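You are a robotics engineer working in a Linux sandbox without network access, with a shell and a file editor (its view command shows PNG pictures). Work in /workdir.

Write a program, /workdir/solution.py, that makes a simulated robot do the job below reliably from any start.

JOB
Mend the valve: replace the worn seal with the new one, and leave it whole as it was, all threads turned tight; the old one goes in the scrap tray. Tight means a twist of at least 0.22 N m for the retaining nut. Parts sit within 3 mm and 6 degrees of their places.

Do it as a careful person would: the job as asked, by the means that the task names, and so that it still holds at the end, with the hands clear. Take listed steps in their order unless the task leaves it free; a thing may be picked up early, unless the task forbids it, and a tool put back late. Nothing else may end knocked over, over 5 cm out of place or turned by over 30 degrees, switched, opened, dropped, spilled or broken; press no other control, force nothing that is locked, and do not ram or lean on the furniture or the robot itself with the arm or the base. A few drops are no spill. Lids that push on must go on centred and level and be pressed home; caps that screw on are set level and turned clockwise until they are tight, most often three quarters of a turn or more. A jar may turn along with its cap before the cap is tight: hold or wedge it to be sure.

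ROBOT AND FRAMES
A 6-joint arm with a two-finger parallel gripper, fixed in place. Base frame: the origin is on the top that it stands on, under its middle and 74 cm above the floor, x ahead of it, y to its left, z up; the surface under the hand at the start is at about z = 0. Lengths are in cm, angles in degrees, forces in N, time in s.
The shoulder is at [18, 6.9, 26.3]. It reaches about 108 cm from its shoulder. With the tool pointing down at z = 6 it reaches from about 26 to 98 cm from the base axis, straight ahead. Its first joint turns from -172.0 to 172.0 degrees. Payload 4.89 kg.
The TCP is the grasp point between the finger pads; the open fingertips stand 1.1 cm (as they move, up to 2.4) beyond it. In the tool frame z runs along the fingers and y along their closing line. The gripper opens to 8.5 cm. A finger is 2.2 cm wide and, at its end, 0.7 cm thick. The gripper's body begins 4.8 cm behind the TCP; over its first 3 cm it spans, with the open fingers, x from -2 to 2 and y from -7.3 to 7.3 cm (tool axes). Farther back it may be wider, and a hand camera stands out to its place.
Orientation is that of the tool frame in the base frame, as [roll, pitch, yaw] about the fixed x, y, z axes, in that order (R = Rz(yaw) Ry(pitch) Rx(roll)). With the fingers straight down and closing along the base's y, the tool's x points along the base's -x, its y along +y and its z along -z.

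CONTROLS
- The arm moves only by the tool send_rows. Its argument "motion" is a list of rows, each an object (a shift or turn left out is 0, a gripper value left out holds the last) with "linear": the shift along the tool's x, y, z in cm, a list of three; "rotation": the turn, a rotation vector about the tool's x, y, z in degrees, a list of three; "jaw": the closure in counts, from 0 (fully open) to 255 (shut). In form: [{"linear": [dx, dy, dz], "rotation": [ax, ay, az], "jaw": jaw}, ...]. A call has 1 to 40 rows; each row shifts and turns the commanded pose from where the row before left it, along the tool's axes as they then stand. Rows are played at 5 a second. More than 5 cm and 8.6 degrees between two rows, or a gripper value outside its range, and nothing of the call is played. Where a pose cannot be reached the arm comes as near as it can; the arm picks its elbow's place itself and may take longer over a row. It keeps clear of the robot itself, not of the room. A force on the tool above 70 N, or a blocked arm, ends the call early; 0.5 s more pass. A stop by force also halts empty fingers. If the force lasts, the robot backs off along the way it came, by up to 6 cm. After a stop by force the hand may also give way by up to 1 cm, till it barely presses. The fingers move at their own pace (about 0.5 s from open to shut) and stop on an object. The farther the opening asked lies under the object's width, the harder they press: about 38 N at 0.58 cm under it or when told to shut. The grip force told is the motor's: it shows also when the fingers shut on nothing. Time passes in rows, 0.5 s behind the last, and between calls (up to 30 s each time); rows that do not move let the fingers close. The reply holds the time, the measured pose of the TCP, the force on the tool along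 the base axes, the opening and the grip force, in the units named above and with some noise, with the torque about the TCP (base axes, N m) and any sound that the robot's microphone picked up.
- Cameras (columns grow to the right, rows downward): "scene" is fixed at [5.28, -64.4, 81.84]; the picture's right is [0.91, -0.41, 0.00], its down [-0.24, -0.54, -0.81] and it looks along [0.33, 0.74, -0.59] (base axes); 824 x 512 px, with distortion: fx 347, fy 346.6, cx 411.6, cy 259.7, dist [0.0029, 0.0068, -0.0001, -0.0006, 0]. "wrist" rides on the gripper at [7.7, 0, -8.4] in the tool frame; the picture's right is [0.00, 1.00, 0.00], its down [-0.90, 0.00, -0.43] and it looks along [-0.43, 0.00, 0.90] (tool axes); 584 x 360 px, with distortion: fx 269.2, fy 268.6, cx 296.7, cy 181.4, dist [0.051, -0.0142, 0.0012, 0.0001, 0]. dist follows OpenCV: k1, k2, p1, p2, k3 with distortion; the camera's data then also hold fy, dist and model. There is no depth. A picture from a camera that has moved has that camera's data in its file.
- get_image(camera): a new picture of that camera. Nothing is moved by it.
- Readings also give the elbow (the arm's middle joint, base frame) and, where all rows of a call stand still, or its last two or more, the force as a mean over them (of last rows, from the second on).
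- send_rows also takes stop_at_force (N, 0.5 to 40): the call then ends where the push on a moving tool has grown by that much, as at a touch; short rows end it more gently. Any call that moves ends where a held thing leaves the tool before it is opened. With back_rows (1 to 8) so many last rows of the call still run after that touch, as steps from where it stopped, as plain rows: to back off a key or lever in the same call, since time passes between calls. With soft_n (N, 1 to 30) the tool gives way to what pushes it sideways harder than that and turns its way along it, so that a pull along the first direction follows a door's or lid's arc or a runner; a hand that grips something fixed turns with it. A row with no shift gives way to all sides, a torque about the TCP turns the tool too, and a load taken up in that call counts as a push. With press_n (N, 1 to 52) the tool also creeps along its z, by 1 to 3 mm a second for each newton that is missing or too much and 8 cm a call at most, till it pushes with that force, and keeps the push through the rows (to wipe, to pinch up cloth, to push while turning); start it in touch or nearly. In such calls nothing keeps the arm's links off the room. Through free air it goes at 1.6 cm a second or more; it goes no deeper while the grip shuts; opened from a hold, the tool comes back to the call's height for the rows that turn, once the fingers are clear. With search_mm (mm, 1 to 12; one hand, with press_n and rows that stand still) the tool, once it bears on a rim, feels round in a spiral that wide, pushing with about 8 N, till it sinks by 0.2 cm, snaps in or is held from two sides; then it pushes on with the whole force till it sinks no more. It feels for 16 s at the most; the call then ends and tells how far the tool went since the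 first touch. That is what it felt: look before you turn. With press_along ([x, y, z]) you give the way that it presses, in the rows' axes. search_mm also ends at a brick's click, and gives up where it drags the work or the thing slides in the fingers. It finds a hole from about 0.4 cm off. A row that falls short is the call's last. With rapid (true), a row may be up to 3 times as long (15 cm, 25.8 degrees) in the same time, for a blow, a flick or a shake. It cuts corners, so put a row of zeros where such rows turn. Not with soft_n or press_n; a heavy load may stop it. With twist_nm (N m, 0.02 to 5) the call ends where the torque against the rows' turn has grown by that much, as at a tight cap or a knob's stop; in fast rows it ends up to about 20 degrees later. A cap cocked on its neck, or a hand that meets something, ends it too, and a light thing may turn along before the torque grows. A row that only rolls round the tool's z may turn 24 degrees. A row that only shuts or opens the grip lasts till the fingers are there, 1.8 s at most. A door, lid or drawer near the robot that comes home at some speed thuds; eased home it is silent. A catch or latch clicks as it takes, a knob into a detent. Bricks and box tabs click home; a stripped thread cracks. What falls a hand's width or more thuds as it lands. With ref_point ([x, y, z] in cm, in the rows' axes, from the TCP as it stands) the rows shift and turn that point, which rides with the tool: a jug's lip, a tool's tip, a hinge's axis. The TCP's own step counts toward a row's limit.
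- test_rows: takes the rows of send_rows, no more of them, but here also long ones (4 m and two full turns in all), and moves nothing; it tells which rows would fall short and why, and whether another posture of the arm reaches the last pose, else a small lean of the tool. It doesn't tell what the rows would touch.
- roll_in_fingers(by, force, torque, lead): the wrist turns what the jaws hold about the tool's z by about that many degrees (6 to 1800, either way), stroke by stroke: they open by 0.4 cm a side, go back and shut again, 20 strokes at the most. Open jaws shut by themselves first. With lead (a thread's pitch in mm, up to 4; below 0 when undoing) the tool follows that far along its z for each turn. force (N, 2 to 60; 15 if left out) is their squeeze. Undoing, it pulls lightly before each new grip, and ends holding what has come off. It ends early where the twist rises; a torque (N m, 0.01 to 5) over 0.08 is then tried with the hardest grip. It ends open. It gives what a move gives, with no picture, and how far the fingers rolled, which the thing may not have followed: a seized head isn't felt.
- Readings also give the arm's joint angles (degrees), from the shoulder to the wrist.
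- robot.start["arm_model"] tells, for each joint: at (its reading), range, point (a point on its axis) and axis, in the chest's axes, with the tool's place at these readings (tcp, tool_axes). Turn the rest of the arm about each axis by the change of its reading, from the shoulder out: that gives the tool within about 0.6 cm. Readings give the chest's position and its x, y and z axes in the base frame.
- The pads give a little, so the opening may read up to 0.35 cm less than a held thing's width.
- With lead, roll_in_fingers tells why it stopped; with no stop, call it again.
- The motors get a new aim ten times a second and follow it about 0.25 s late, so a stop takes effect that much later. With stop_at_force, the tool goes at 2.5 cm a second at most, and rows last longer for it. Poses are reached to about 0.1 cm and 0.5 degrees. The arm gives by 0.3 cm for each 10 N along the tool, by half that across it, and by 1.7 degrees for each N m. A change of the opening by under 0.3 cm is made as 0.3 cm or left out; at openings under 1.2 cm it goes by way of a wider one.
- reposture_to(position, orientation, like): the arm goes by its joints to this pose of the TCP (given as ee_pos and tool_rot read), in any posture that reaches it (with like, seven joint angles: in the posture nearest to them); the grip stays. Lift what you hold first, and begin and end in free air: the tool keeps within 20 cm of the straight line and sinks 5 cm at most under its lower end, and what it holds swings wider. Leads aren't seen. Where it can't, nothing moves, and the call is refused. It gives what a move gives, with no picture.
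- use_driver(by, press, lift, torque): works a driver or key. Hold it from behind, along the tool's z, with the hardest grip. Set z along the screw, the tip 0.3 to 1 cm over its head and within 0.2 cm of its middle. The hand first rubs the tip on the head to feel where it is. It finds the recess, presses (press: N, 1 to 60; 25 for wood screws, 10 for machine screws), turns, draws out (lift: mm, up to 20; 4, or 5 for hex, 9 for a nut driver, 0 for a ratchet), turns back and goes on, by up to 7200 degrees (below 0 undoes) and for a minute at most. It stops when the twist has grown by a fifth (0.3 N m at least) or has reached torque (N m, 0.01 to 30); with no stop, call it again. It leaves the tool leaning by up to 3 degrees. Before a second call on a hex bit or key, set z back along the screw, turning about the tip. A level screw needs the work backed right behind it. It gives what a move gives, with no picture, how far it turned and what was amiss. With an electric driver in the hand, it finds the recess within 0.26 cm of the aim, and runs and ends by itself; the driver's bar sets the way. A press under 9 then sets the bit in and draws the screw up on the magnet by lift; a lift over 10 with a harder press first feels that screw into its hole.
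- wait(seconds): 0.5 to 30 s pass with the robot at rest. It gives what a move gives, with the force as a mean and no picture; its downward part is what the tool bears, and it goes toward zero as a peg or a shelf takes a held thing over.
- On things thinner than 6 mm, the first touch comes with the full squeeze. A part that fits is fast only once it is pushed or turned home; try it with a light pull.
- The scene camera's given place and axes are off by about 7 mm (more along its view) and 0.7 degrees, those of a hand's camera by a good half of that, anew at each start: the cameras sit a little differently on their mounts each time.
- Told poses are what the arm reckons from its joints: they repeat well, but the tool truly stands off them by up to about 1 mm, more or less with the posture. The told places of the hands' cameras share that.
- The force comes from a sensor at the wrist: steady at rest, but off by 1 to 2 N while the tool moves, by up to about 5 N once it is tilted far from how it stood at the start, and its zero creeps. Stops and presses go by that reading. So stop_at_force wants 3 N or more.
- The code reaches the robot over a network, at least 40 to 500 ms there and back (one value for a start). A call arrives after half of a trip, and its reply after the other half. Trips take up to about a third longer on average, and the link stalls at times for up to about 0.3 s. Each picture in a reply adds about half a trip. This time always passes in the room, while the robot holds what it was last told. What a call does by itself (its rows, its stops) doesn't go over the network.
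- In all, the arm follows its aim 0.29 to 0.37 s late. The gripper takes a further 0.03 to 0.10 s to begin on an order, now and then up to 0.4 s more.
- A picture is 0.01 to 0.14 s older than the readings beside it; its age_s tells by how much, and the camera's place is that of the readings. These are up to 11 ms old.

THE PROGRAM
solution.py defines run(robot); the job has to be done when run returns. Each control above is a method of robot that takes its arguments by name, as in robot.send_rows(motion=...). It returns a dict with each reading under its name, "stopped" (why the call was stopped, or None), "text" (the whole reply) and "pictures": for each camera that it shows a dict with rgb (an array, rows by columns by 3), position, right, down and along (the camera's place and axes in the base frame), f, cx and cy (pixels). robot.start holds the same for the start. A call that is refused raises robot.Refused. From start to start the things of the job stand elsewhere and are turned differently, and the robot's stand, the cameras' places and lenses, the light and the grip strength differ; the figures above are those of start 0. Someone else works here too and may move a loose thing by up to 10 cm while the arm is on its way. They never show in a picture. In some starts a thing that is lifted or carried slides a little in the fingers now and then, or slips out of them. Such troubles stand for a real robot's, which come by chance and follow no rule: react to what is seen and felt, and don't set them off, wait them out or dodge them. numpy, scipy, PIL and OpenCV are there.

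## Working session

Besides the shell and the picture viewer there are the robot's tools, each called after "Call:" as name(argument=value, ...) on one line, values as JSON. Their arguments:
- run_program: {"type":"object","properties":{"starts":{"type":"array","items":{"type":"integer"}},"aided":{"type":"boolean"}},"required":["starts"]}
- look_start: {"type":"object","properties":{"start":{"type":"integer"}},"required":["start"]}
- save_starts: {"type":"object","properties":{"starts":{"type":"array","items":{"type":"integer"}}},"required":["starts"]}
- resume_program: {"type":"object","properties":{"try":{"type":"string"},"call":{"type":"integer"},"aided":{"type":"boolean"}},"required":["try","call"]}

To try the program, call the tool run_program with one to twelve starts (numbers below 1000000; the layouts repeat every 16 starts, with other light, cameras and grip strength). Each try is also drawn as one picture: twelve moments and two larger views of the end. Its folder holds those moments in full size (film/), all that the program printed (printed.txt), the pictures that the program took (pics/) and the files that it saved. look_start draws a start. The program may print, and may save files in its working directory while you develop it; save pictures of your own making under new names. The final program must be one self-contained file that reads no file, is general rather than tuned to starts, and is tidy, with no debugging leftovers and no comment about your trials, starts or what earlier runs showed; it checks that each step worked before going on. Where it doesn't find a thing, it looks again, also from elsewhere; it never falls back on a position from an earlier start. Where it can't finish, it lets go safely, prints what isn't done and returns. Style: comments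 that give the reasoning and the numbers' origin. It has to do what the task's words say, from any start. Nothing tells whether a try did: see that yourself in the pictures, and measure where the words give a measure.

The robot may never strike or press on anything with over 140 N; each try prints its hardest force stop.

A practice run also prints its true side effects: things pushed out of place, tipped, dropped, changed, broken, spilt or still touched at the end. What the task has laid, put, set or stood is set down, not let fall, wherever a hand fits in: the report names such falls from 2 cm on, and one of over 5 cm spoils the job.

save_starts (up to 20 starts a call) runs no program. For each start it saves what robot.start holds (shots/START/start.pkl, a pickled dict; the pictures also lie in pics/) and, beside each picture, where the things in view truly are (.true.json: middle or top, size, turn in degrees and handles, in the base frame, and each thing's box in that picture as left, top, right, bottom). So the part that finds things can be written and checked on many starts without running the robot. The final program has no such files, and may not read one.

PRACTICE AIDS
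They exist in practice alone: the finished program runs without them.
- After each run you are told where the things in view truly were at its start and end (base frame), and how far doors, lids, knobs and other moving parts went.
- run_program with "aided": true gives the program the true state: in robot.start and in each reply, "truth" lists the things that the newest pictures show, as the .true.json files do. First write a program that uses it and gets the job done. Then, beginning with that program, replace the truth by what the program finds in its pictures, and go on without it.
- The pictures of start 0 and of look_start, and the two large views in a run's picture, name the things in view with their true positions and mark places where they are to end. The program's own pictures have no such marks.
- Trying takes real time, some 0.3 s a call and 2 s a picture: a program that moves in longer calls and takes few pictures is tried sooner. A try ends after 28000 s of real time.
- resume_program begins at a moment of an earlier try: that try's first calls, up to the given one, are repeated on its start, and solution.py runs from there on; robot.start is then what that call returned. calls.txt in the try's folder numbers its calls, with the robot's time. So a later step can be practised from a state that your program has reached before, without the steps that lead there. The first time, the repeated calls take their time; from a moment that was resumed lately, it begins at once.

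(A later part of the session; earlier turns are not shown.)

```bash
cd /workdir && sed -n 520,1000p main.py
```

```text
def fit_fallen(views, part, place):
    """The support and pose of the part near the place: on its foot, side or top, or leaning on something."""
    shape, results = part.shape, []
    shifts = np.vstack([grid(0 * UP, 2, 0.2) + ground * UP for ground in (0, 0.6)])   # the table; the plate or tray
    for lean in (0, 20, 45, 90, 135, 160, 180):
        starts = [best_shift(views, shape, shape.posed(place + shape.lift(lean) * UP, leaning(lean, toward)), shifts)
                  for toward in (range(0, 360, 15) if lean % 180 else [0])]
        for start in best_few(starts, 3):
            tumble = [freedom(shift=0.5 * UP)] + [freedom(rotation=10 * axis) for axis in start.axes.T[:2]]
            support, pose = fit(views, shape, start, SLIDE + tumble, (6, 4, 3, 2, 2), shape.height / 2)
            if coloured(views, part, pose) > 0.5 and -0.4 < shape.lowest(pose) < 1.0:
                results.append((support, pose))
    return best_of(results)


# ---------------------------------------------------------------- the arm

TRAVEL_HEIGHT = 28   # the fingers, and what they hold, pass 3 cm over the whole valve
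SHUT = 0.0           # an opening that gives the hardest grip
REST = {'linear': [0, 0, 0]}


def approach(yaw, tilt):
    """The offset from which the hand comes to the stem: from above, and 5 cm from behind if it is tilted."""
    return 3 * UP - 5 * np.sign(tilt) * heading(yaw) if abs(tilt) > 10 else 7.5 * UP


@dataclass
class Hold:
    """A part in the fingers."""
    part: Part
    pose: Pose          # in the tool's frame
    width: float        # of the part between the fingers
    lean: float = 0.0   # toward the hand's yaw, at which it is to be set down

    @property
    def tilt(self):
        """The tilt of the hand that gives the part that lean."""
        x, _, z = self.pose.axes[:, 2]
        return wrap(np.degrees(np.arctan2(-x, -z)) - self.lean)

    def tcp(self, place, yaw):
        """The TCP's place when the part rests on that place."""
        shape = self.part.shape
        return place + shape.lift(self.lean) * UP - tool_axes(yaw, self.tilt) @ self.pose.outward(shape.middle)


def rightings(part, pose):
    """The ways to take a fallen part so that it can be set down nearer to upright: (cost, TCP, yaw, tilt, hold).

    The fingers close square to its axis, and it turns about their closing line as the hand's tilt changes. Over the
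    table that tilt ranges from -65 degrees to 47, where the camera is lowest, so a part on its top needs two goes.
    """
    # The leans to set it down at, with their costs. By their shapes, the rigid parts rock upright from 49 degrees
    # or less and a seal from 79; on its edge it does not stay. The worn seal may lie either way up.
    goals = {WORN_SEAL: {0: 0, 180: 0}, NEW_SEAL: {0: 0, 70: 6, 180: 14}}.get(part, {0: 0, 15: 1, 30: 2, 90: 6, 180: 14})
    shape, axis = part.shape, pose.axes[:, 2]
    middle = pose.outward(shape.middle)
    yaws = [yaw for yaw in azimuth(axis) + np.arange(0, 360, 15) if abs(axis @ heading(yaw + 90)) < 0.2]
    for yaw, tilt in product(yaws, (-45, -30, 0, 30, 45)):
        lean = np.degrees(np.arctan2(axis @ heading(yaw), axis[2]))
        within = [(cost, side * goal) for goal, cost in goals.items() for side in (1, -1)
                  if -66 < wrap(tilt + lean - side * goal) < 47]
        if not within:
            continue
        cost, goal = min(within)
        by_hub = shape is SEAL and goal == 0
        width = 2 * shape.radius if shape is SEAL and not by_hub else part.width
        # The pads' last 2 cm take it at its middle, or as much higher as keeps their corners off the ground, both
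        # now and when it is set down, and off a seal's flange.
        offset = np.zeros(3)
        for resting, room in ((lean, 0.25), (goal, 0.6 if by_hub else 0.25)):
            up, a = leaning(lean - resting, yaw) @ UP, np.radians(tilt + lean - resting)
            offset += up * max(0, np.cos(a) + 1.1 * abs(np.sin(a)) + room - shape.lift(resting) - offset @ up)
        axes = tool_axes(yaw, tilt)
        tool = Pose(middle + offset - (finger_reach(width) - 1) * axes[:, 2], axes)
        yield cost, tool.origin, yaw, tilt, Hold(part, tool.sees(shape.posed(middle, leaning(lean, yaw))), width, goal)


class Arm:
    """Moves in terms of the TCP's place, the hand's yaw and its tilt, always from the pose last measured."""

    def __init__(self, robot):
        self.robot = robot
        self.reply = robot.start
        self.first_joint = level(robot.start['arm_model']['point'][0])
        self.camera = Camera()
        self.obstacle = self.first_joint   # the valve, once it is found

    @property
    def tool(self):
        axes = Rotation.from_euler('xyz', self.reply['tool_rot'], degrees=True).as_matrix()
        return Pose(np.array(self.reply['ee_pos'], float), axes)

    @property
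    def at(self):
        return self.tool.origin

    @property
    def yaw(self):
        # The last joint turns less than half a turn either way from the arm's own bearing.
        bearing = self.bearing(self.at)
        return bearing + wrap(azimuth(self.tool.axes[:, 1]) - 90 - bearing)

    @property
    def tilt(self):
        along = self.tool.axes[:, 2]
        return np.degrees(np.arctan2(along @ heading(self.yaw), -along[2]))

    @property
    def opening(self):
        return self.reply['grip_width']

    @property
    def force(self):
        """The upward force on the tool."""
        return self.reply.get('mean force', self.reply['contact_force'])[2]

    def bearing(self, place):
        return azimuth(place - self.first_joint)

    def radius(self, place):
        return apart(place, self.first_joint)

    def polar(self, radius, bearing, z):
        return self.first_joint + radius * heading(bearing) + z * UP

    def rows(self, way, step, angle):
        """Rows through the (place, yaw, tilt) of the way. They swing round the first joint, clear of the robot."""
        pose, rows = self.tool, []
        last = np.array([self.radius(self.at), self.bearing(self.at), self.at[2], self.yaw, self.tilt])
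        for place, yaw, tilt in way:
            goal = np.array([self.radius(place), self.bearing(place), place[2], yaw, tilt])
            change = goal - last
            length = np.linalg.norm([change[0], np.radians(change[1]) * max(goal[0], last[0]), change[2]])
            count = int(max(length / step, np.hypot(*change[3:]) / angle)) + 1
            for k in range(1, count + 1):
                between = last + change * k / count
                ahead = Pose(self.polar(*between[:3]), tool_axes(*between[3:]))
                row = pose.sees(ahead)
                rows.append({'linear': row.origin.tolist(),
                             'rotation': Rotation.from_matrix(row.axes).as_rotvec(degrees=True).tolist()})
                pose = ahead
            last = goal
        return rows

    def can_reach(self, way):
        return 'every row is in reach' in self.robot.test_rows(motion=self.rows(way, 12, 30)[:40])['text']

    def play(self, rows, **stops):
        """Returns whether a force or a twist ended the rows early."""
        for first in range(0, len(rows), 40):
            self.reply = self.robot.send_rows(motion=rows[first:first + 40], **stops)
            if 'left the tool' in (self.reply['stopped'] or ''):
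                raise Lost('it slipped out of the fingers')
            if self.reply['stopped']:
                return True
        return False

    def follow(self, way, step=3.0, **stops):
        """Goes along a way that should be free, and comes to rest for a sharp picture."""
        # Rows count from the commanded pose. After a stop that is not the measured one, which takes a second go.
        for stretch in (way, way[-1:]):
            if self.play(self.rows(stretch, step, 7) + [REST], **stops):
                raise Mishap('the hand met something')
            if np.linalg.norm(self.at - way[-1][0]) < 0.6:
                return
        raise Mishap('the arm fell short')

    def go(self, place, step=3.0, **stops):
        self.follow([(place, self.yaw, self.tilt)], step, **stops)

    def way_to(self, place, yaw, tilt, nearest, wide):
        """Up, across and down.

        Near the base the raised arm would meet the robot's body; there it rises outward, to the `nearest` radius.
        The wide way turns the hand far enough out for the wrist to clear the upper arm.
        """
        def over(point):
            outward = self.polar(max(self.radius(point), nearest), self.bearing(point), 0)
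            return (outward if apart(outward, self.obstacle) > 16 else level(point)) + max(point[2], TRAVEL_HEIGHT) * UP

        way = [(over(self.at), self.yaw, self.tilt), (over(place), yaw, tilt), (place, yaw, tilt)]
        if wide:
            far = self.polar(60, self.bearing(place), TRAVEL_HEIGHT + 8)
            way[1:1] = [(far, self.yaw + self.bearing(place) - self.bearing(self.at), self.tilt), (far, yaw, tilt)]
        return way

    def reachable_way(self, place, yaw, tilt, onward=()):
        """A way to the place from whose end the `onward` places are in reach as well, or None."""
        radii = (0, 44) if min(self.radius(self.at), self.radius(place)) < 44 else (0,)
        ways = (self.way_to(place, yaw, tilt, nearest, wide) for nearest in radii for wide in (False, True))
        return next((way for way in ways if self.can_reach(way + [(point, yaw, tilt) for point in onward])), None)

    def travel(self, place, yaw, tilt):
        way = self.reachable_way(place, yaw, tilt)
        if way is None:
            raise OutOfReach('the arm cannot get there')
        self.follow(way)

    def shift(self, rise, step, **stops):
        """Straight up or down from the commanded pose, in touch or not. Returns whether a force stopped it."""
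        count = int(abs(rise) / step) + 1
        return self.play([{'linear': (self.tool.axes.T @ UP * rise / count).tolist()}] * count + [REST] * 2, **stops)

    def jaws(self, opening):
        """The opening falls evenly from 8.52 cm at count 0 to nothing at 255."""
        self.play([{'jaw': int(np.clip(round(255 * (1 - opening / 8.52)), 0, 255))}, REST, REST])

    def roll(self, **how):
        self.reply = self.robot.roll_in_fingers(**how)
        return self.reply['stopped'] or ''

    def look(self):
        return View(self.robot.get_image(camera='wrist')['pictures']['wrist'], self.camera, self.opening)

    def balls(self, place, yaw, tilt, opening):
        """Fingers, gripper, camera, wrist and forearm as balls: their middles and radii."""
        half = opening / 2
        fingers = [(0, half + 0.4, finger_reach(opening) - 0.8, 1.1), (0, half + 0.7, -1.5, 1.2),
                   (0, half + 1.8, -4, 1.7), (0, 4.5, -6.3, 2.6)]
        balls = np.array(fingers + [(x, -y, z, r) for x, y, z, r in fingers] + [
            (0, 0, -8, 3.5), (0, 0, -13, 4.2), (0, 0, -18, 4.2), (0, 0, -24.2, 5),
            (8.2, 0, -9.7, 1.9), (5, 0, -11, 2), (-4, 0, -10, 2.2)])
        tool = Pose(place, tool_axes(yaw, tilt))
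        # By the arm's model the wrist is 24.2 cm behind the TCP and 13.4 cm left of the first joint's plane; the
        # next joint lies 10 cm nearer the base, square to the tool, and the forearm ends 12.7 cm right of that.
        wrist = tool.outward(-24.2 * UP)
        left = heading(self.bearing(wrist) + 90 - np.degrees(np.arcsin(min(13.4 / self.radius(wrist), 1))))
        link = np.cross(left, tool.axes[:, 2])
        joint = wrist + 10 * link / max(np.linalg.norm(link), 1e-6)
        end = joint - 12.7 * left
        # Forearm (39.2 cm) and upper arm (42.5 cm) make a triangle with the line to the shoulder, 26.3 cm up.
        back = self.first_joint + 26.3 * UP - end
        span = np.linalg.norm(back)
        rise = np.degrees(np.arccos(np.clip((39.2 ** 2 + span ** 2 - 42.5 ** 2) / (2 * 39.2 * span), -1, 1)))
        forearm = end + np.outer([0, 7, 14, 21], turn(rise * left) @ back / span)
        return np.vstack([tool.outward(balls[:, :3]), joint, forearm]), np.append(balls[:, 3], [5, 5, 4.5, 4.5, 4.5])


# ---------------------------------------------------------------- the table

class Table:
    """What is known of the work place."""

    def __init__(self, valve, views):
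        self.valve = valve
        self.views = list(views)
        self.tray = None
        self.loose = {}   # the pose in which each part off the valve was last seen or left
        self.taken = []   # places that turned out to be no good for parking
        ground = grid(valve, 50, 2.0)
        self.edges = ConvexHull(ground[self.empty(ground[:, None] + circle(3, 0, 8)).all(1), :2]).equations

    def empty(self, points):
        """A point is in free air, or on bare table, if any of the first views shows table through it."""
        return np.any([view.shows('table', points)[0] for view in self.views], 0)

    def beyond_edge(self, points):
        """No table shows through such points, but nothing stands there either."""
        return (points[..., :2] @ self.edges[:, :2].T + self.edges[:, 2] > 0).any(-1)

    def inland(self, place):
        """The place, or the nearest to it that leaves the hand room from the table's edges: a wall may be there."""
        for edge in np.tile(self.edges, (2, 1)):
            place = place - max(place[:2] @ edge[:2] + edge[2] + 10, 0) * level(edge)
        return place

    def posts(self, without):
        """The known things as upright cylinders: places, radius, height."""
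        posts = [([pose.origin], part.shape.radius, part.shape.height)
                 for part, pose in self.loose.items() if part is not without]
        if without is not VALVE:
            posts += [([self.valve], 8.5, 0.8), ([self.valve], 4.4, 3.0), ([self.valve], 2.9, STACK.height)]
        if self.tray is not None:
            posts.append((self.tray.outward(TRAY.points), 0.5, 2.2))
        return posts

    def crowding(self, middles, radii, without):
        """How far the balls cut into a 2 cm margin round the known things, and into space not seen to be empty."""
        cost = 0.0
        for places, radius, height in self.posts(without):
            beside, above = apart(middles[:, None], np.array(places)).min(1) - radius, middles[:, 2] - height
            gaps = np.hypot(beside.clip(0), above.clip(0)) + np.maximum(beside, above).clip(None, 0) - radii
            cost += ((2 - gaps).clip(0) ** 2 + 30 * (-gaps).clip(0)).sum()
        probes = middles[:, None] + (radii[:, None, None] + 1) * np.vstack([circle(1, 0, 8), circle(0.7, -0.7, 4)])
        probes[..., 2] = probes[..., 2].clip(0.3)
        return cost + 4 * (~self.empty(probes) & ~self.beyond_edge(probes)).mean(1).sum()

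    def take_in(self, view, parts, half):
        """Looks for the parts round their last places. Returns those seen.

        The parts that are hardest to mistake are matched first, and keep the others off their places.
        """
        seen = []
        for part in (NEW_SEAL, FLOAT, PISTON, NUT, BUTTON, WORN_SEAL):
            if part not in parts:
                continue
            places = grid(self.loose[part].origin, half, 0.4) if part in self.loose else grid(self.valve, 50, 0.5)
            keep = apart(places, self.valve) > 6
            for other in seen:
                keep &= apart(places, self.loose[other].origin) > 3.5
            support, pose = spot_part(view, part, places[keep])
            if support > part.support and self.on_table(part, pose.origin, view):
                self.loose[part] = pose
                seen.append(part)
        return seen

    def behind_valve(self, place, view):
        return STACK.hides((place + UP - self.valve)[None], view.eye().origin - self.valve)[0]

    def on_table(self, part, place, view):
        """Rules out the prints on the leaflet, the floor, and the valve's own top.

        All but the new seal were on the valve at first, so they can only stand where the table was bare.
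        """
        radius, share = (4.5, 0.35) if part is NEW_SEAL else (2, 0.9)
        return not self.behind_valve(place, view) and self.empty(place + circle(radius, 0)).mean() > share

    def newcomers(self, pairs, colour):
        """Places on the table, the plate or the tray where something has turned up that is not a known part."""
        places = grid(self.valve, 66, 0.8)
        ground = (self.empty(places[:, None] + circle(2, 0, 4)).mean(1) > 0.6) | (apart(places, self.valve) < 11)
        places = places[ground | (apart(places, self.tray.origin) < 9 if self.tray else False)]
        for known in [self.valve] + [pose.origin for pose in self.loose.values()]:
            places = places[apart(places, known) > 4.6]
        body = places[:, None] + np.vstack([circle(1.4, 1.2, 6), circle(2.1, 1.0, 8)])
        new, seen = np.sum([view.news(earlier, colour, body) for view, earlier in pairs], (0, 3))
        # What only one view shows may be anywhere along its line of sight.
        return [place for _, place in peaks(places, new / np.maximum(seen, 1.5 * body.shape[1]), 6, 0.25, 4)]

    def in_tray(self, shape, pose):
        """Whether the thing lies flat on the tray's floor."""
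        flat = min(pose.lean, 180 - pose.lean) < 10 and shape.lowest(pose) < TRAY_FLOOR + 0.4
        return flat and self.tray is not None and abs(self.tray.inward(pose.origin)[:2]).max() < 3


# ---------------------------------------------------------------- the job

ATTEMPTS = 8
TIGHT = 0.45   # N m: twice what the job asks for, which leaves room for the sensor's drift


class Job:
    def __init__(self, robot):
        self.robot = robot
        self.arm = Arm(robot)
        self.table = None
        self.on_stem = {WORN_SEAL, PISTON, FLOAT, NUT, BUTTON}
        self.missing = set()   # parts that may be on the stem or off it, and lie in any way
        self.hold = None
        self.failed_ways = []  # yaws and tilts at which a fallen part could not be taken
        self.first_views = []  # with the places and turns of the hand that they were taken from

    def steps(self):
        yield 'find the valve', self.survey
        for part in (BUTTON, NUT, FLOAT, PISTON):
            yield f'take off the {part.name}', lambda part=part: self.bring(part, self.park)
        yield 'lay the worn seal in the scrap tray', lambda: self.bring(WORN_SEAL, self.scrap)
        for part in (NEW_SEAL, PISTON, FLOAT, NUT):
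            yield f'put on the {part.name}', lambda part=part: self.bring(part, self.put_on)
        yield 'tighten the retaining nut', self.tighten_nut
        yield 'put on the flush button', lambda: self.bring(BUTTON, self.put_on)

    # ---- looking

    def find_valve(self):
        """Returns the valve's pose and the view that showed it."""
        arm, pictures = self.arm, self.robot.start['pictures']
        first = [View(pictures['scene'], Camera()), View(pictures['wrist'], arm.camera, arm.opening)]
        guesses = sorted((guess for view in first for guess in valve_guesses(view, arm.first_joint, 90)),
                         key=lambda guess: -guess[0])
        sweep = [arm.polar(60, bearing, 0) for bearing in (0, -40, 40, -80, 80)]
        for place in [place for _, place in guesses if 30 < arm.radius(place) < 90] + sweep:
            # A valve at the edge of a picture is looked at once more, from straight in front.
            for _ in range(2):
                view = self.look_from(arm.polar(max(arm.radius(place) - 12, 44), arm.bearing(place), 46), 0)
                found = valve_guesses(view, place, 40) if view else []
                if not found:
                    break
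                place = found[0][1]
                support, pose = fit_square(view, VALVE, place)
                if support > 0.5:
                    return pose, view
        raise GiveUp('the valve is nowhere to be seen')

    def look_from(self, place, turned):
        """A view with the fingers down and the hand turned from the arm's bearing, or None if out of reach."""
        way = self.arm.reachable_way(place, self.arm.bearing(place) + turned, 0)
        if way is None:
            return None
        self.arm.follow(way, 4)
        return self.arm.look()

    def survey(self):
        """Finds the valve's axis, and with it how the wrist camera sits, from views all round and at all heights."""
        arm = self.arm
        arm.jaws(8.5)
        pose, view = self.find_valve()
        arm.camera.tint = view.tint_at(pose.origin + ROUND_PLATE)
        out = heading(arm.bearing(pose.origin))
        self.first_views = [(view, arm.at, 0)]
        for ahead, z, turned in ((14, 44, 90), (0, 46, -90), (0, 31, -110), (-2, 38, 0), (0, 28, 120), (-2, 28, 0)):
            view = self.look_from(pose.origin + ahead * out + z * UP, turned)
            self.first_views += [(view, arm.at, turned)] if view else []
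        views = [view for view, _, _ in self.first_views]
        _, pose = fit(views, VALVE, pose, SLIDE + SWIVEL + MOUNT, (10, 6, 4))

        scene = View(self.robot.get_image(camera='scene')['pictures']['scene'], Camera())
        scene.camera.tint = scene.tint_at(pose.origin + ROUND_PLATE)
        self.table = Table(pose.origin, views + [scene])
        support, pose = fit(views + [self.side_view()], VALVE, pose, SLIDE + SWIVEL + MOUNT, (5, 3, 2, 2))
        if support < 0.5:
            raise GiveUp('the views of the valve do not agree')
        self.table.valve = arm.obstacle = pose.origin
        for view in views[:3]:
            self.table.take_in(view, [NEW_SEAL], 12)
        trays = [tray for tray in (spot_tray(view, pose.origin, 50) for view in views) if tray]
        self.table.tray = min(trays, key=lambda tray: sum(apart(tray.origin, other.origin) for other in trays), default=None)

    def side_view(self, besides=()):
        """Looks at the middle of the stem from 29 cm, which shows all of it, and from low enough to tell heights."""
        def lookout(yaw):
            sight = WRIST_CAMERA.outward(29 * UP)
            return self.table.valve + 11 * UP - tool_axes(yaw, 30) @ sight
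        yaw = self.choose_yaw(lookout, 30, 8.5, VALVE, besides)
        self.arm.travel(lookout(yaw), yaw, 30)
        self.arm.jaws(8.5)
        return self.arm.look()

    def height_on_stem(self, part):
        """The height of the part's foot on the stem, or None. Where one view leaves doubt, others are added."""
        # The stem hides part of the outline, and by itself matches about a third of it.
        needed = max(0.7 * part.support, 0.4)
        views, yaws = [], []
        while len(views) < 3:
            views.append(self.side_view(yaws))
            yaws.append(self.arm.yaw)
            support, pose = fit_on_stem(views, part, self.table.valve)
            if abs(support - needed) > 0.08:
                break
        return pose.origin[2] if support > needed else None

    def look_at(self, place, z, turned):
        """A view of the place from about that height, or None."""
        arm = self.arm
        # The camera looks ahead: its picture's middle is a fifth of the height before the TCP.
        over = self.table.inland(place - 0.2 * z * heading(arm.bearing(place) + turned))
        # Near the base the raised arm would meet the robot's body; the wide lens sees it from farther out too.
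        views = (self.look_from(arm.polar(np.clip(arm.radius(over), nearest, 85), arm.bearing(over), z), turned)
                 for nearest in (36, 44, 52))
        return next(filter(None, views), None)

    def lookouts(self, place):
        """Views of the place from above; then from other sides, and from higher up over the table round it."""
        valve = self.table.valve
        sights = [(place, 30, 60), (place, 30, -60), (place, 44, 0)]
        sights += [(valve + 25 * heading(self.arm.bearing(valve) + side), 44, 0) for side in (0, -60, -120, 60, 120)]
        return filter(None, (self.look_at(*sight) for sight in sights))

    def locate(self, part):
        """The part's pose off the valve and a view that shows it. Anything loose may have been moved."""
        table = self.table
        self.arm.jaws(8.5)
        if part not in self.missing:
            views = self.lookouts(table.loose[part].origin if part in table.loose else table.valve)
            for count, view in enumerate(views):
                parts = {part, *table.loose} - ({WORN_SEAL} - {part})
                if part in table.take_in(view, parts, 14 if count < 2 else 45):
                    return table.loose[part], view
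        for place in self.suspects(part):
            views = filter(None, (self.look_at(place, 30, turned) for turned in (-110, 0, 110)))
            views = [view for view in views if not table.behind_valve(place, view)]
            support, pose = fit_fallen(views, part, place) if len(views) > 1 else (0, None)
            # The valve's seat is white and round too.
            if support > part.support - 0.05 and apart(pose.outward(part.shape.middle), table.valve) > 5:
                table.loose[part] = pose
                return pose, views[-1]
        raise GiveUp(f'the {part.name} is nowhere to be seen')
```

```bash
cd /workdir && sed -n 1000,1500p main.py
```

```text
        raise GiveUp(f'the {part.name} is nowhere to be seen')

    def suspects(self, part):
        """Where a fallen part may lie: where it was left, or where the table has changed since the first views."""
        table = self.table
        if part in table.loose:
            yield level(table.loose.pop(part).outward(part.shape.middle))
        # It may still have been rolling the first time.
        for _ in range(2):
            pairs = [(self.look_from(place, turned), earlier) for earlier, place, turned in self.first_views]
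            pairs = [pair for pair in pairs if pair[0]]
            for view, _ in pairs[:3]:
                table.take_in(view, table.loose.keys() - {WORN_SEAL}, 4)
            yield from table.newcomers(pairs, part.colour)

    def check_hold(self, view):
        """Sees whether the part is still in the fingers, and follows it if it has slid or turned in them."""
        arm, hold = self.arm, self.hold
        part, shape = hold.part, hold.part.shape
        if arm.opening < 1.2:
            raise Lost('the fingers are empty')
        if part is WORN_SEAL:
            return
        tool = arm.tool
        across, closing, along = tool.axes.T
        start = tool.carries(hold.pose)
        # Rubber gives along the closing line.
        squash = np.eye(3) - np.outer(closing, closing) * (1 - min(arm.opening / hold.width + 0.02, 1))

        def in_fingers(pose, shift, angle, reaches):
            freedoms = [freedom(shift=shift * across), freedom(shift=shift * along), freedom(shift=0.08 * closing),
                        freedom(rotation=angle * closing), freedom(rotation=np.cross(closing, UP))]
            support, pose = fit([view], shape, Pose(pose.origin, squash @ pose.axes), freedoms, reaches, shape.height / 2)
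            return support, Pose(pose.origin, np.linalg.inv(squash) @ pose.axes)

        def plausible(pose):
            return part.colour == 'plain' or coloured([view], part, pose) > 0.4

        unmoved, _ = in_fingers(start, 0.12, 1, (4, 3, 2.5))
        if unmoved > 0.5 and plausible(start):
            return
        shifts = grid(0 * UP, 1.5, 0.1)[:, :2] @ np.array([across, along])
        starts = []
        for angle in range(-30, 31, 5):
            axes = turn(angle * closing) @ start.axes
            sharpness, slid = best_shift([view], shape, shape.posed(start.outward(shape.middle), squash @ axes), shifts)
            starts.append((sharpness, Pose(slid.origin, axes)))
        results = [in_fingers(pose, 0.4, 5, (5, 3, 2.5)) for pose in [start] + best_few(starts, 4)]
        support, pose = best_of(result for result in results if plausible(result[1]))
        if pose is None:
            raise Lost('the fingers are empty')
        # A ring's rims are easily taken for one another, so only a much better match counts as a slide.
        if support > max(1.5 * unmoved, 0.5):
            hold.pose = tool.sees(pose)

    # ---- planning

    def hand_cost(self, place, yaw, tilt, opening, without):
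        """How little room the hand has. Tilted, it is best turned 65 degrees aside, which clears the robot."""
        best = 65 if tilt > 10 else -115 if tilt < -10 else 0
        awkward = ((wrap(yaw - self.arm.bearing(place)) - best) / 70) ** 2
        return awkward + self.table.crowding(*self.arm.balls(place, yaw, tilt, opening), without)

    def can_work_at(self, place, yaw, tilt):
        """Whether the hand gets there from behind, and straight up from there: off the stem, or over anything loose."""
        top = TRAVEL_HEIGHT if apart(place, self.table.valve) < 3 else place[2] + 9
        return self.arm.reachable_way(place + approach(yaw, tilt), yaw, tilt, [place, level(place) + top * UP]) is not None

    def choose_yaw(self, tcp, tilt, opening, without, besides=()):
        """The reachable yaw at which the hand has most room; `tcp` gives the TCP's place for a yaw."""
        yaws = self.arm.bearing(tcp(0)) + np.arange(-135, 136, 10)
        yaws = [yaw for yaw in yaws if all(abs(yaw - other) > 25 for other in besides)]
        for yaw in sorted(yaws, key=lambda yaw: self.hand_cost(tcp(yaw), yaw, tilt, opening, without)):
            if self.can_work_at(tcp(yaw), yaw, tilt):
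                return yaw
        raise OutOfReach('the arm cannot get there')

    def choose_righting(self, part, pose):
        """The TCP, yaw, tilt and hold of the best reachable way to take a fallen part."""
        arm, options = self.arm, []
        for cost, place, yaw, tilt, hold in rightings(part, pose):
            yaw = arm.bearing(place) + wrap(yaw - arm.bearing(place))
            above = arm.balls(place + approach(yaw, tilt), yaw, tilt, 8.5)
            cost += self.hand_cost(place, yaw, tilt, hold.width + 1.4, part) + 0.3 * self.table.crowding(*above, part)
            # A wall may stand at the table's edge, and a way that has just failed is likely to fail again.
            cost += 2 * self.table.beyond_edge(above[0][:-4]).sum() + abs(tilt) / 45
            cost += sum(15 for other in self.failed_ways if np.hypot(wrap(yaw - other[0]), tilt - other[1]) < 25)
            options.append((cost, place, yaw, tilt, hold))
        # From about 120 on, the hand or the arm would be well inside something.
        for cost, *option in sorted(options, key=lambda option: option[0]):
            if cost < 120 and self.can_work_at(*option[:3]):
                return option
        raise OutOfReach('the hand has no room to take it')

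    def choose_parking(self, part):
        """A bare spot near the valve, with room for the hand and well away from all else."""
        arm, table = self.arm, self.table
        places = grid(table.valve, 36, 2.0)
        # Nearer than 36 cm to the first joint the wrist cannot point the fingers down at the table.
        places = places[(apart(places, table.valve) > 15) & (arm.radius(places) > 36) & (arm.radius(places) < 78)]
        places = places[table.empty(places[:, None] + np.vstack([circle(r, 0) for r in (2, 4.5, 7)])).all(1)]
        if not len(places):
            raise GiveUp('there is no room to set parts down')
        costs = 0.02 * apart(places, table.valve) ** 2
        # Whatever topples or is moved should stay clear of the table's edge, and of tall things like the leaflet.
        for radius, z, weight in ((11, 0, 10), (14, 8, 40)):
            ring = places[:, None] + circle(radius, z)
            costs += weight * (~table.empty(ring) & ~(table.beyond_edge(ring) & (z > 0))).mean(1)
        # The camera needs clear table behind the new seal when that is picked up.
        others = [(pose.origin, 16 if other is NEW_SEAL else 11.5) for other, pose in table.loose.items() if other is not part]
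        others += [(place, 12) for place in table.taken] + ([(table.tray.origin, 16)] if table.tray else [])
        for place, room in others:
            costs += 0.5 * (room - apart(places, place)).clip(0) ** 2

        def total(k):
            yaws = arm.bearing(places[k]) + np.array([55, 80, 105] if part.tilt else [-45, 0, 45])
            return costs[k] + min(table.crowding(*arm.balls(part.grasp(places[k], yaw), yaw, part.tilt, 8), part)
                                  for yaw in yaws)

        return places[min(np.argsort(costs)[:60], key=total)]

    def foot_height(self):
        return self.arm.tool.outward(self.hold.pose.origin)[2]

    # ---- taking

    def bring(self, part, deliver):
        """Takes the part from wherever it is and delivers it, starting afresh after a mishap."""
        for attempt in range(ATTEMPTS):
            try:
                if attempt:
                    self.clear_hand()
                self.take(part)
                deliver(part)
                return
            except Mishap as mishap:
                print(f'{part.name}: {mishap}; trying again')
                if isinstance(mishap, Lost):
                    self.hold = None
                    self.table.loose.pop(part, None)
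                # After two failures nothing is taken for granted about where and how it lies.
                if isinstance(mishap, Lost) or attempt:
                    self.missing.add(part)
        raise GiveUp(f'the {part.name} failed {ATTEMPTS} times')

    def clear_hand(self):
        """Raises the hand to travel height, and sets down on the table what it still holds."""
        arm = self.arm
        if not self.hold:
            arm.jaws(min(arm.opening + 1.5, 8.5))
        arm.shift(max(TRAVEL_HEIGHT - arm.at[2], 0), 1.0, stop_at_force=40)
        if self.hold:
            self.check_hold(arm.look())
            self.park(self.hold.part)

    def take(self, part):
        height = part.seat if part in self.on_stem else None
        if part in self.missing:
            height = self.height_on_stem(part)
        if height is None:
            self.on_stem.discard(part)
            self.take_from_table(part)
        else:
            self.take_from_stem(part, height)
        self.missing.discard(part)

    def grip(self, hold, firmly):
        """Shuts the fingers on a part. A light grip squeezes a seal by 0.5 cm, which leaves its bore open."""
        arm = self.arm
        arm.jaws(SHUT if firmly else hold.width - 0.5)
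        # The pads give by up to 0.35 cm; a seal off the stem is squashed to 2.2 cm.
        shape = hold.part.shape
        least, most = (2.0, hold.width + 0.3) if shape is SEAL else (hold.width - 0.45, 2 * shape.radius + 0.1)
        if not least < arm.opening < most:
            raise Mishap('the fingers did not close on it')
        # The fingers centre it on their closing line.
        hold.pose.origin[1] -= hold.pose.outward(shape.middle)[1]
        self.hold = hold

    def take_from_stem(self, part, height):
        arm, foot = self.arm, self.table.valve + height * UP
        opening = part.width + 2
        yaw = self.choose_yaw(lambda yaw: part.grasp(foot, yaw), part.tilt, opening, VALVE)
        grasp = part.grasp(foot, yaw)
        arm.travel(grasp + approach(yaw, part.tilt), yaw, part.tilt)
        arm.jaws(opening)
        self.missing.add(part)
        arm.go(grasp, 1.0, stop_at_force=8)
        self.grip(Hold(part, arm.tool.sees(upright(foot)), part.width), part is not NEW_SEAL or height < THREAD_TOP - 1.5)
        if part is NUT:
            self.unscrew_nut(height)
        # The button pops off and a seal drags along the whole stem; the others come freely.
        if arm.shift(STEM_TOP + 1 - self.foot_height(), 0.5, stop_at_force=40 if part.shape is SEAL or part is BUTTON else 15):
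            self.hold = None
            raise Mishap('it sticks on the stem')
        self.on_stem.discard(part)
        self.check_hold(arm.look())

    def unscrew_nut(self, height):
        """The right-hand thread has a pitch of 2 mm and about seven turns; a call does some two of them."""
        arm, hold, force = self.arm, self.hold, 30
        self.hold = None
        if height > NUT.seat + 0.8:
            # On the very start of the thread it binds against undoing, until it has been run on a little.
            arm.roll(by=180, force=20, lead=2)
        for _ in range(8):
            ending = arm.roll(by=-1800, force=force, lead=-2)
            if 'come off' in ending:
                self.hold = Hold(NUT, Pose(hold.pose.origin * UP, hold.pose.axes), NUT.width)
                return
            if ending:
                force = 60
        raise Mishap('it does not come off its thread')

    def take_from_table(self, part):
        """Takes the part from off the valve. One that does not stand on the bare table is first stood up there."""
        for _ in range(5):
            pose, view = self.locate(part)
            if part is WORN_SEAL and self.table.in_tray(SEAL, pose):
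                return
            if pose.lean < 8 and pose.origin[2] < 0.25:
                self.take_standing(part, upright(level(pose.origin)), view)
                return
            self.take_fallen(part, pose)
            if part is WORN_SEAL:
                return
            self.park(part)
        raise Mishap('it does not stay upright')

    def take_standing(self, part, pose, view):
        arm, opening = self.arm, part.width + 2
        yaw = self.choose_yaw(lambda yaw: part.grasp(pose.origin, yaw), part.tilt, opening, part)
        # A second look from 7 cm over the grasp shows whether it is still there.
        arm.travel(part.grasp(pose.origin, yaw) + 7 * UP - (3 * heading(yaw) if part.tilt else 0), yaw, part.tilt)
        close = arm.look()
        support, seen = fit([close], part.shape, pose, SLIDE, (8, 5, 3, 2))
        if support < part.support - 0.15 or apart(seen.origin, pose.origin) > 0.8:
            raise Mishap('it is no longer where it was seen')
        _, pose = fit([view, close], part.shape, seen, SLIDE, (3, 2))
        self.table.loose[part] = pose
        arm.jaws(opening)
        arm.go(part.grasp(pose.origin, yaw), 1.0, stop_at_force=6)
        self.grip(Hold(part, arm.tool.sees(pose), part.width), part is not NEW_SEAL)
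        if part is NEW_SEAL:
            # So light a grip tells nothing by its width.
            self.check_hold(arm.look())

    def take_fallen(self, part, pose):
        arm = self.arm
        self.missing.add(part)
        grasp, yaw, tilt, hold = self.choose_righting(part, pose)
        self.failed_ways.append((yaw, tilt))
        # Here the hand may be close to things, so it feels its way down from 15 cm above.
        arm.travel(grasp + approach(yaw, tilt) + 15 * UP, yaw, tilt)
        arm.jaws(hold.width + 1.4)
        arm.follow([(grasp + approach(yaw, tilt), yaw, tilt), (grasp, yaw, tilt)], 0.6, stop_at_force=6)
        self.grip(hold, part.shape is not SEAL)
        # It may lie against the valve, under the float's brim.
        arm.go(grasp + 3 * UP + heading(azimuth(grasp - self.table.valve)), 0.6, stop_at_force=15)
        self.check_hold(arm.look())
        self.failed_ways.clear()

    # ---- delivering

    def hover(self, place):
        """Carries the held part to 9 cm over the place, higher than anything loose, and looks."""
        hold = self.hold
        yaw = self.choose_yaw(lambda yaw: hold.tcp(place, yaw), hold.tilt, hold.width + 1.4, hold.part)
        # Tilted backward, the camera would have the part between itself and the place.
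        self.arm.travel(hold.tcp(place + 9 * UP, yaw), yaw, max(hold.tilt, 0))
        view = self.arm.look()
        self.check_hold(view)
        return view

    def set_down(self, place):
        """Lowers the held part until the force tells that it rests, and only then lets go."""
        arm, hold = self.arm, self.hold
        end = hold.tcp(place, arm.yaw)
        arm.follow([(end + 2.5 * UP, arm.yaw, hold.tilt)], 1.0, stop_at_force=8)
        if not arm.shift(-3.3, 0.25, stop_at_force=4) or arm.at[2] > end[2] + 1.5:
            raise Mishap('it did not come to rest on the table')
        arm.jaws(hold.width + 1.4)
        self.hold = None
        self.table.loose[hold.part] = upright(place)
        if hold.lean:
            self.missing.add(hold.part)
        arm.shift(8, 2.0)

    def park(self, part):
        table = self.table
        for _ in range(6):
            place = self.choose_parking(part)
            table.taken.append(place)
            try:
                view = self.hover(place)
            except OutOfReach:
                continue
            held = self.arm.tool.carries(self.hold.pose)
            spot = place + np.vstack([circle(1.5, 0), circle(3.5, 0)])
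            spot = spot[~part.shape.hides(held.inward(spot), held.inward(view.eye().origin))]
            # The arm's shadow may be tinted, so the spot is compared with the table right round it as well.
            if max(view.share('table', spot), view.share('table', spot, view.tint_at(place + circle(6, 0)))) > 0.7:
                self.set_down(place)
                table.taken.pop()
                return
            table.take_in(view, table.loose.keys() - {part, WORN_SEAL}, 14)
        raise GiveUp(f'there is no room for the {part.name}')

    def locate_tray(self):
        table = self.table
        for view in self.lookouts(table.tray.origin if table.tray else table.valve):
            tray = spot_tray(view, table.valve, 55)
            if tray:
                table.tray = tray
                return view
        raise GiveUp('the scrap tray is nowhere to be seen')

    def hover_over_tray(self):
        table = self.table
        for _ in range(4):
            tray = table.tray and spot_tray(self.hover(table.tray.origin + TRAY_FLOOR * UP), table.tray.origin, 12)
            if tray and apart(tray.origin, table.tray.origin) < 1.5:
                table.tray = tray
                return
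            self.locate_tray()
        raise Mishap('the scrap tray is not where it was seen')

    def scrap(self, part):
        table = self.table
        if self.hold:   # else it has slipped into the tray already
            self.hover_over_tray()
            self.set_down(table.tray.origin + TRAY_FLOOR * UP)
        del table.loose[part]
        view = self.locate_tray()
        if view.share('black', grid(table.tray.origin, 4, 0.4) + UP) < 0.1:
            raise Lost('it is not in the tray')

    def put_on(self, part):
        arm, hold, valve = self.arm, self.hold, self.table.valve
        yaw = self.choose_yaw(lambda yaw: part.grasp(valve + part.seat * UP, yaw), part.tilt, part.width + 2, VALVE)
        arm.travel(hold.tcp(valve + (STEM_TOP + 2) * UP, yaw), yaw, part.tilt)
        self.check_hold(arm.look())
        # A part that leans, or has slid toward the palm, would jam or bring the gripper's body against the stem.
        back = (valve - hold.tcp(valve, yaw)) @ heading(yaw)
        if abs(hold.tilt - part.tilt) > 4 or abs(back - part.back) > 0.6:
            raise Mishap('it has slid in the fingers')
        arm.follow([(hold.tcp(valve + (STEM_TOP + 0.8) * UP, yaw), yaw, hold.tilt)], 0.5, stop_at_force=6)
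        {NEW_SEAL: self.slide_on_seal, NUT: self.start_nut, BUTTON: self.snap_on_button}.get(part, self.slide_on)(part)
        arm.jaws(part.width + 2)
        self.hold = None
        self.table.loose.pop(part, None)
        self.missing.add(part)
        arm.go(arm.at + approach(yaw, part.tilt), 1.5)
        if part is not NUT:
            self.check_seated(part)

    def check_seated(self, part):
        height = self.height_on_stem(part)
        if height is None or abs(height - part.seat) > 0.25:
            raise Mishap('it does not sit in its place')
        self.on_stem.add(part)
        self.missing.discard(part)

    def lower_to(self, height, step, force):
        """Lowers the held part until its foot is at that height or the force has grown. Returns where the foot is."""
        self.arm.shift(height - self.foot_height(), step, stop_at_force=force)
        return self.foot_height()

    def feed_down(self, height, step, force, enough):
        """Like lower_to, but the hand gives way sideways, since a bore is only 0.04 cm wider than the stem.

        The stem's shoulder may stop it once or twice before the foot is lower than `enough`.
        """
        for _ in range(4):
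            self.arm.shift(height - self.foot_height(), step, stop_at_force=force, soft_n=3)
            if self.foot_height() < enough:
                return
        raise Mishap('it does not go down the stem')

    def slide_on(self, part):
        self.feed_down(part.seat - 0.8, 0.4, 10, part.seat + 0.3)

    def slide_on_seal(self, part):
        arm = self.arm
        if self.lower_to(THREAD_TOP + 0.9, 0.2, 5) > THREAD_TOP + 1.4:
            raise Mishap('it does not go over the pin')
        # The cone opens the bore; once the stem is in the hub, the hub can be gripped hard without squashing.
        arm.shift(THREAD_TOP - 1.6 - self.foot_height(), 0.2)
        arm.jaws(SHUT)
        # It drags all the way down. On its seat the force grows beyond that drag.
        arm.shift(part.seat + 1.5 - self.foot_height(), 0.6)
        if not arm.shift(-3.0, 0.2, stop_at_force=14):
            raise Mishap('it slid in the fingers before it reached its seat')

    def start_nut(self, part):
        # The thread takes the nut about 1.2 cm over its seat.
        self.feed_down(part.seat, 0.2, 6, THREAD_TOP - 0.5)

    def tighten_nut(self):
        arm = self.arm
        for _ in range(3):
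            height = self.height_on_stem(NUT)
            if height is None:
                raise GiveUp('the retaining nut is not on the stem')
            grasp = NUT.grasp(self.table.valve + height * UP, 0)
            arm.travel(grasp + approach(0, 0), arm.bearing(grasp), 0)
            arm.go(grasp, 1.0, stop_at_force=8)
            for _ in range(6):
                if arm.roll(by=1800, force=20, lead=2, torque=0.3):
                    break
            twist = self.twist_home()
            height = self.height_on_stem(NUT)
            if twist > 0.75 * TIGHT and height is not None and abs(height - NUT.seat) < 0.25:
                self.on_stem.add(NUT)
                self.missing.discard(NUT)
                return
        raise GiveUp('the retaining nut does not get tight on its seat')

    def twist_home(self):
        """Turns the nut clockwise, a degree at a time, until it resists with TIGHT. Returns the twist reached."""
        arm = self.arm
        grasp = NUT.grasp(self.table.valve + NUT.seat * UP, 0)
        arm.follow([(grasp, arm.bearing(grasp), 0)], 0.5)
        zero = arm.reply['ft_torque'][2]
        arm.jaws(SHUT)
        for _ in range(30):
            twist = arm.reply['ft_torque'][2] - zero
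            if twist > TIGHT:
                break
            arm.play([{'rotation': [0, 0, 1.0 if twist > 0.1 else 2.0]}, REST])
        arm.jaws(NUT.width + 2)
        return twist

    def snap_on_button(self, part):
        arm = self.arm
        zero = arm.force
        if self.lower_to(part.seat - 1.0, 0.1, 4) > part.seat + 0.7:
            # It stands on the pin's end: feel round for the socket.
            arm.play([REST] * 5, press_n=10, search_mm=4)
            if self.foot_height() > part.seat + 0.7:
                raise Mishap('its socket does not find the pin')
        # The arm gives, so each 0.2 cm adds about 5 N. Beyond 30 N the fingers slide on the chrome.
        for _ in range(8):
            arm.shift(-0.2, 0.3)
            snapped = 'heard' in arm.reply['text']
            if snapped or arm.force - zero > 28:
                break
        arm.shift(0.03 * (arm.force - zero), 0.5)
        if not snapped:
            self.press_button()

    def press_button(self):
        """Presses on the button's top with the shut fingertips, harder than any push fit needs (45 N)."""
        arm = self.arm
        arm.jaws(BUTTON.width + 2)
        self.hold = None
        self.missing.add(BUTTON)
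        arm.go(self.table.valve + (STACK.height + finger_reach(SHUT) + 1.5) * UP)
        arm.jaws(SHUT)
        zero = arm.force
        arm.shift(-2.5, 0.2, stop_at_force=5)
        for _ in range(14):
            arm.shift(-0.2, 0.3)
            if 'heard' in arm.reply['text'] or arm.force - zero > 48:
                break
        arm.shift(4, 1.0)

    def withdraw(self):
        """Sets down what is still held, if need be right where it is, and raises the hand clear of everything."""
        arm = self.arm
        if self.hold:
            with suppress(GiveUp, Mishap, self.robot.Refused):
                self.clear_hand()
        if self.hold:
            with suppress(Mishap):
                arm.shift(-arm.at[2], 0.4, stop_at_force=4)
            arm.jaws(8.5)
        arm.shift(max(TRAVEL_HEIGHT + 10 - arm.at[2], 0), 2.0)


def run(robot):
    job = Job(robot)
    steps = list(job.steps())
    for done, (name, step) in enumerate(steps):
        try:
            step()
        except (GiveUp, Mishap, robot.Refused) as reason:
            print(f'Stopped: {reason}. Not done: ' + '; '.join(name for name, _ in steps[done:]) + '.')
            break
    else:
        print('The valve is whole on its new seal, the nut is tight, and the worn seal lies in the scrap tray.')
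    job.withdraw()
```

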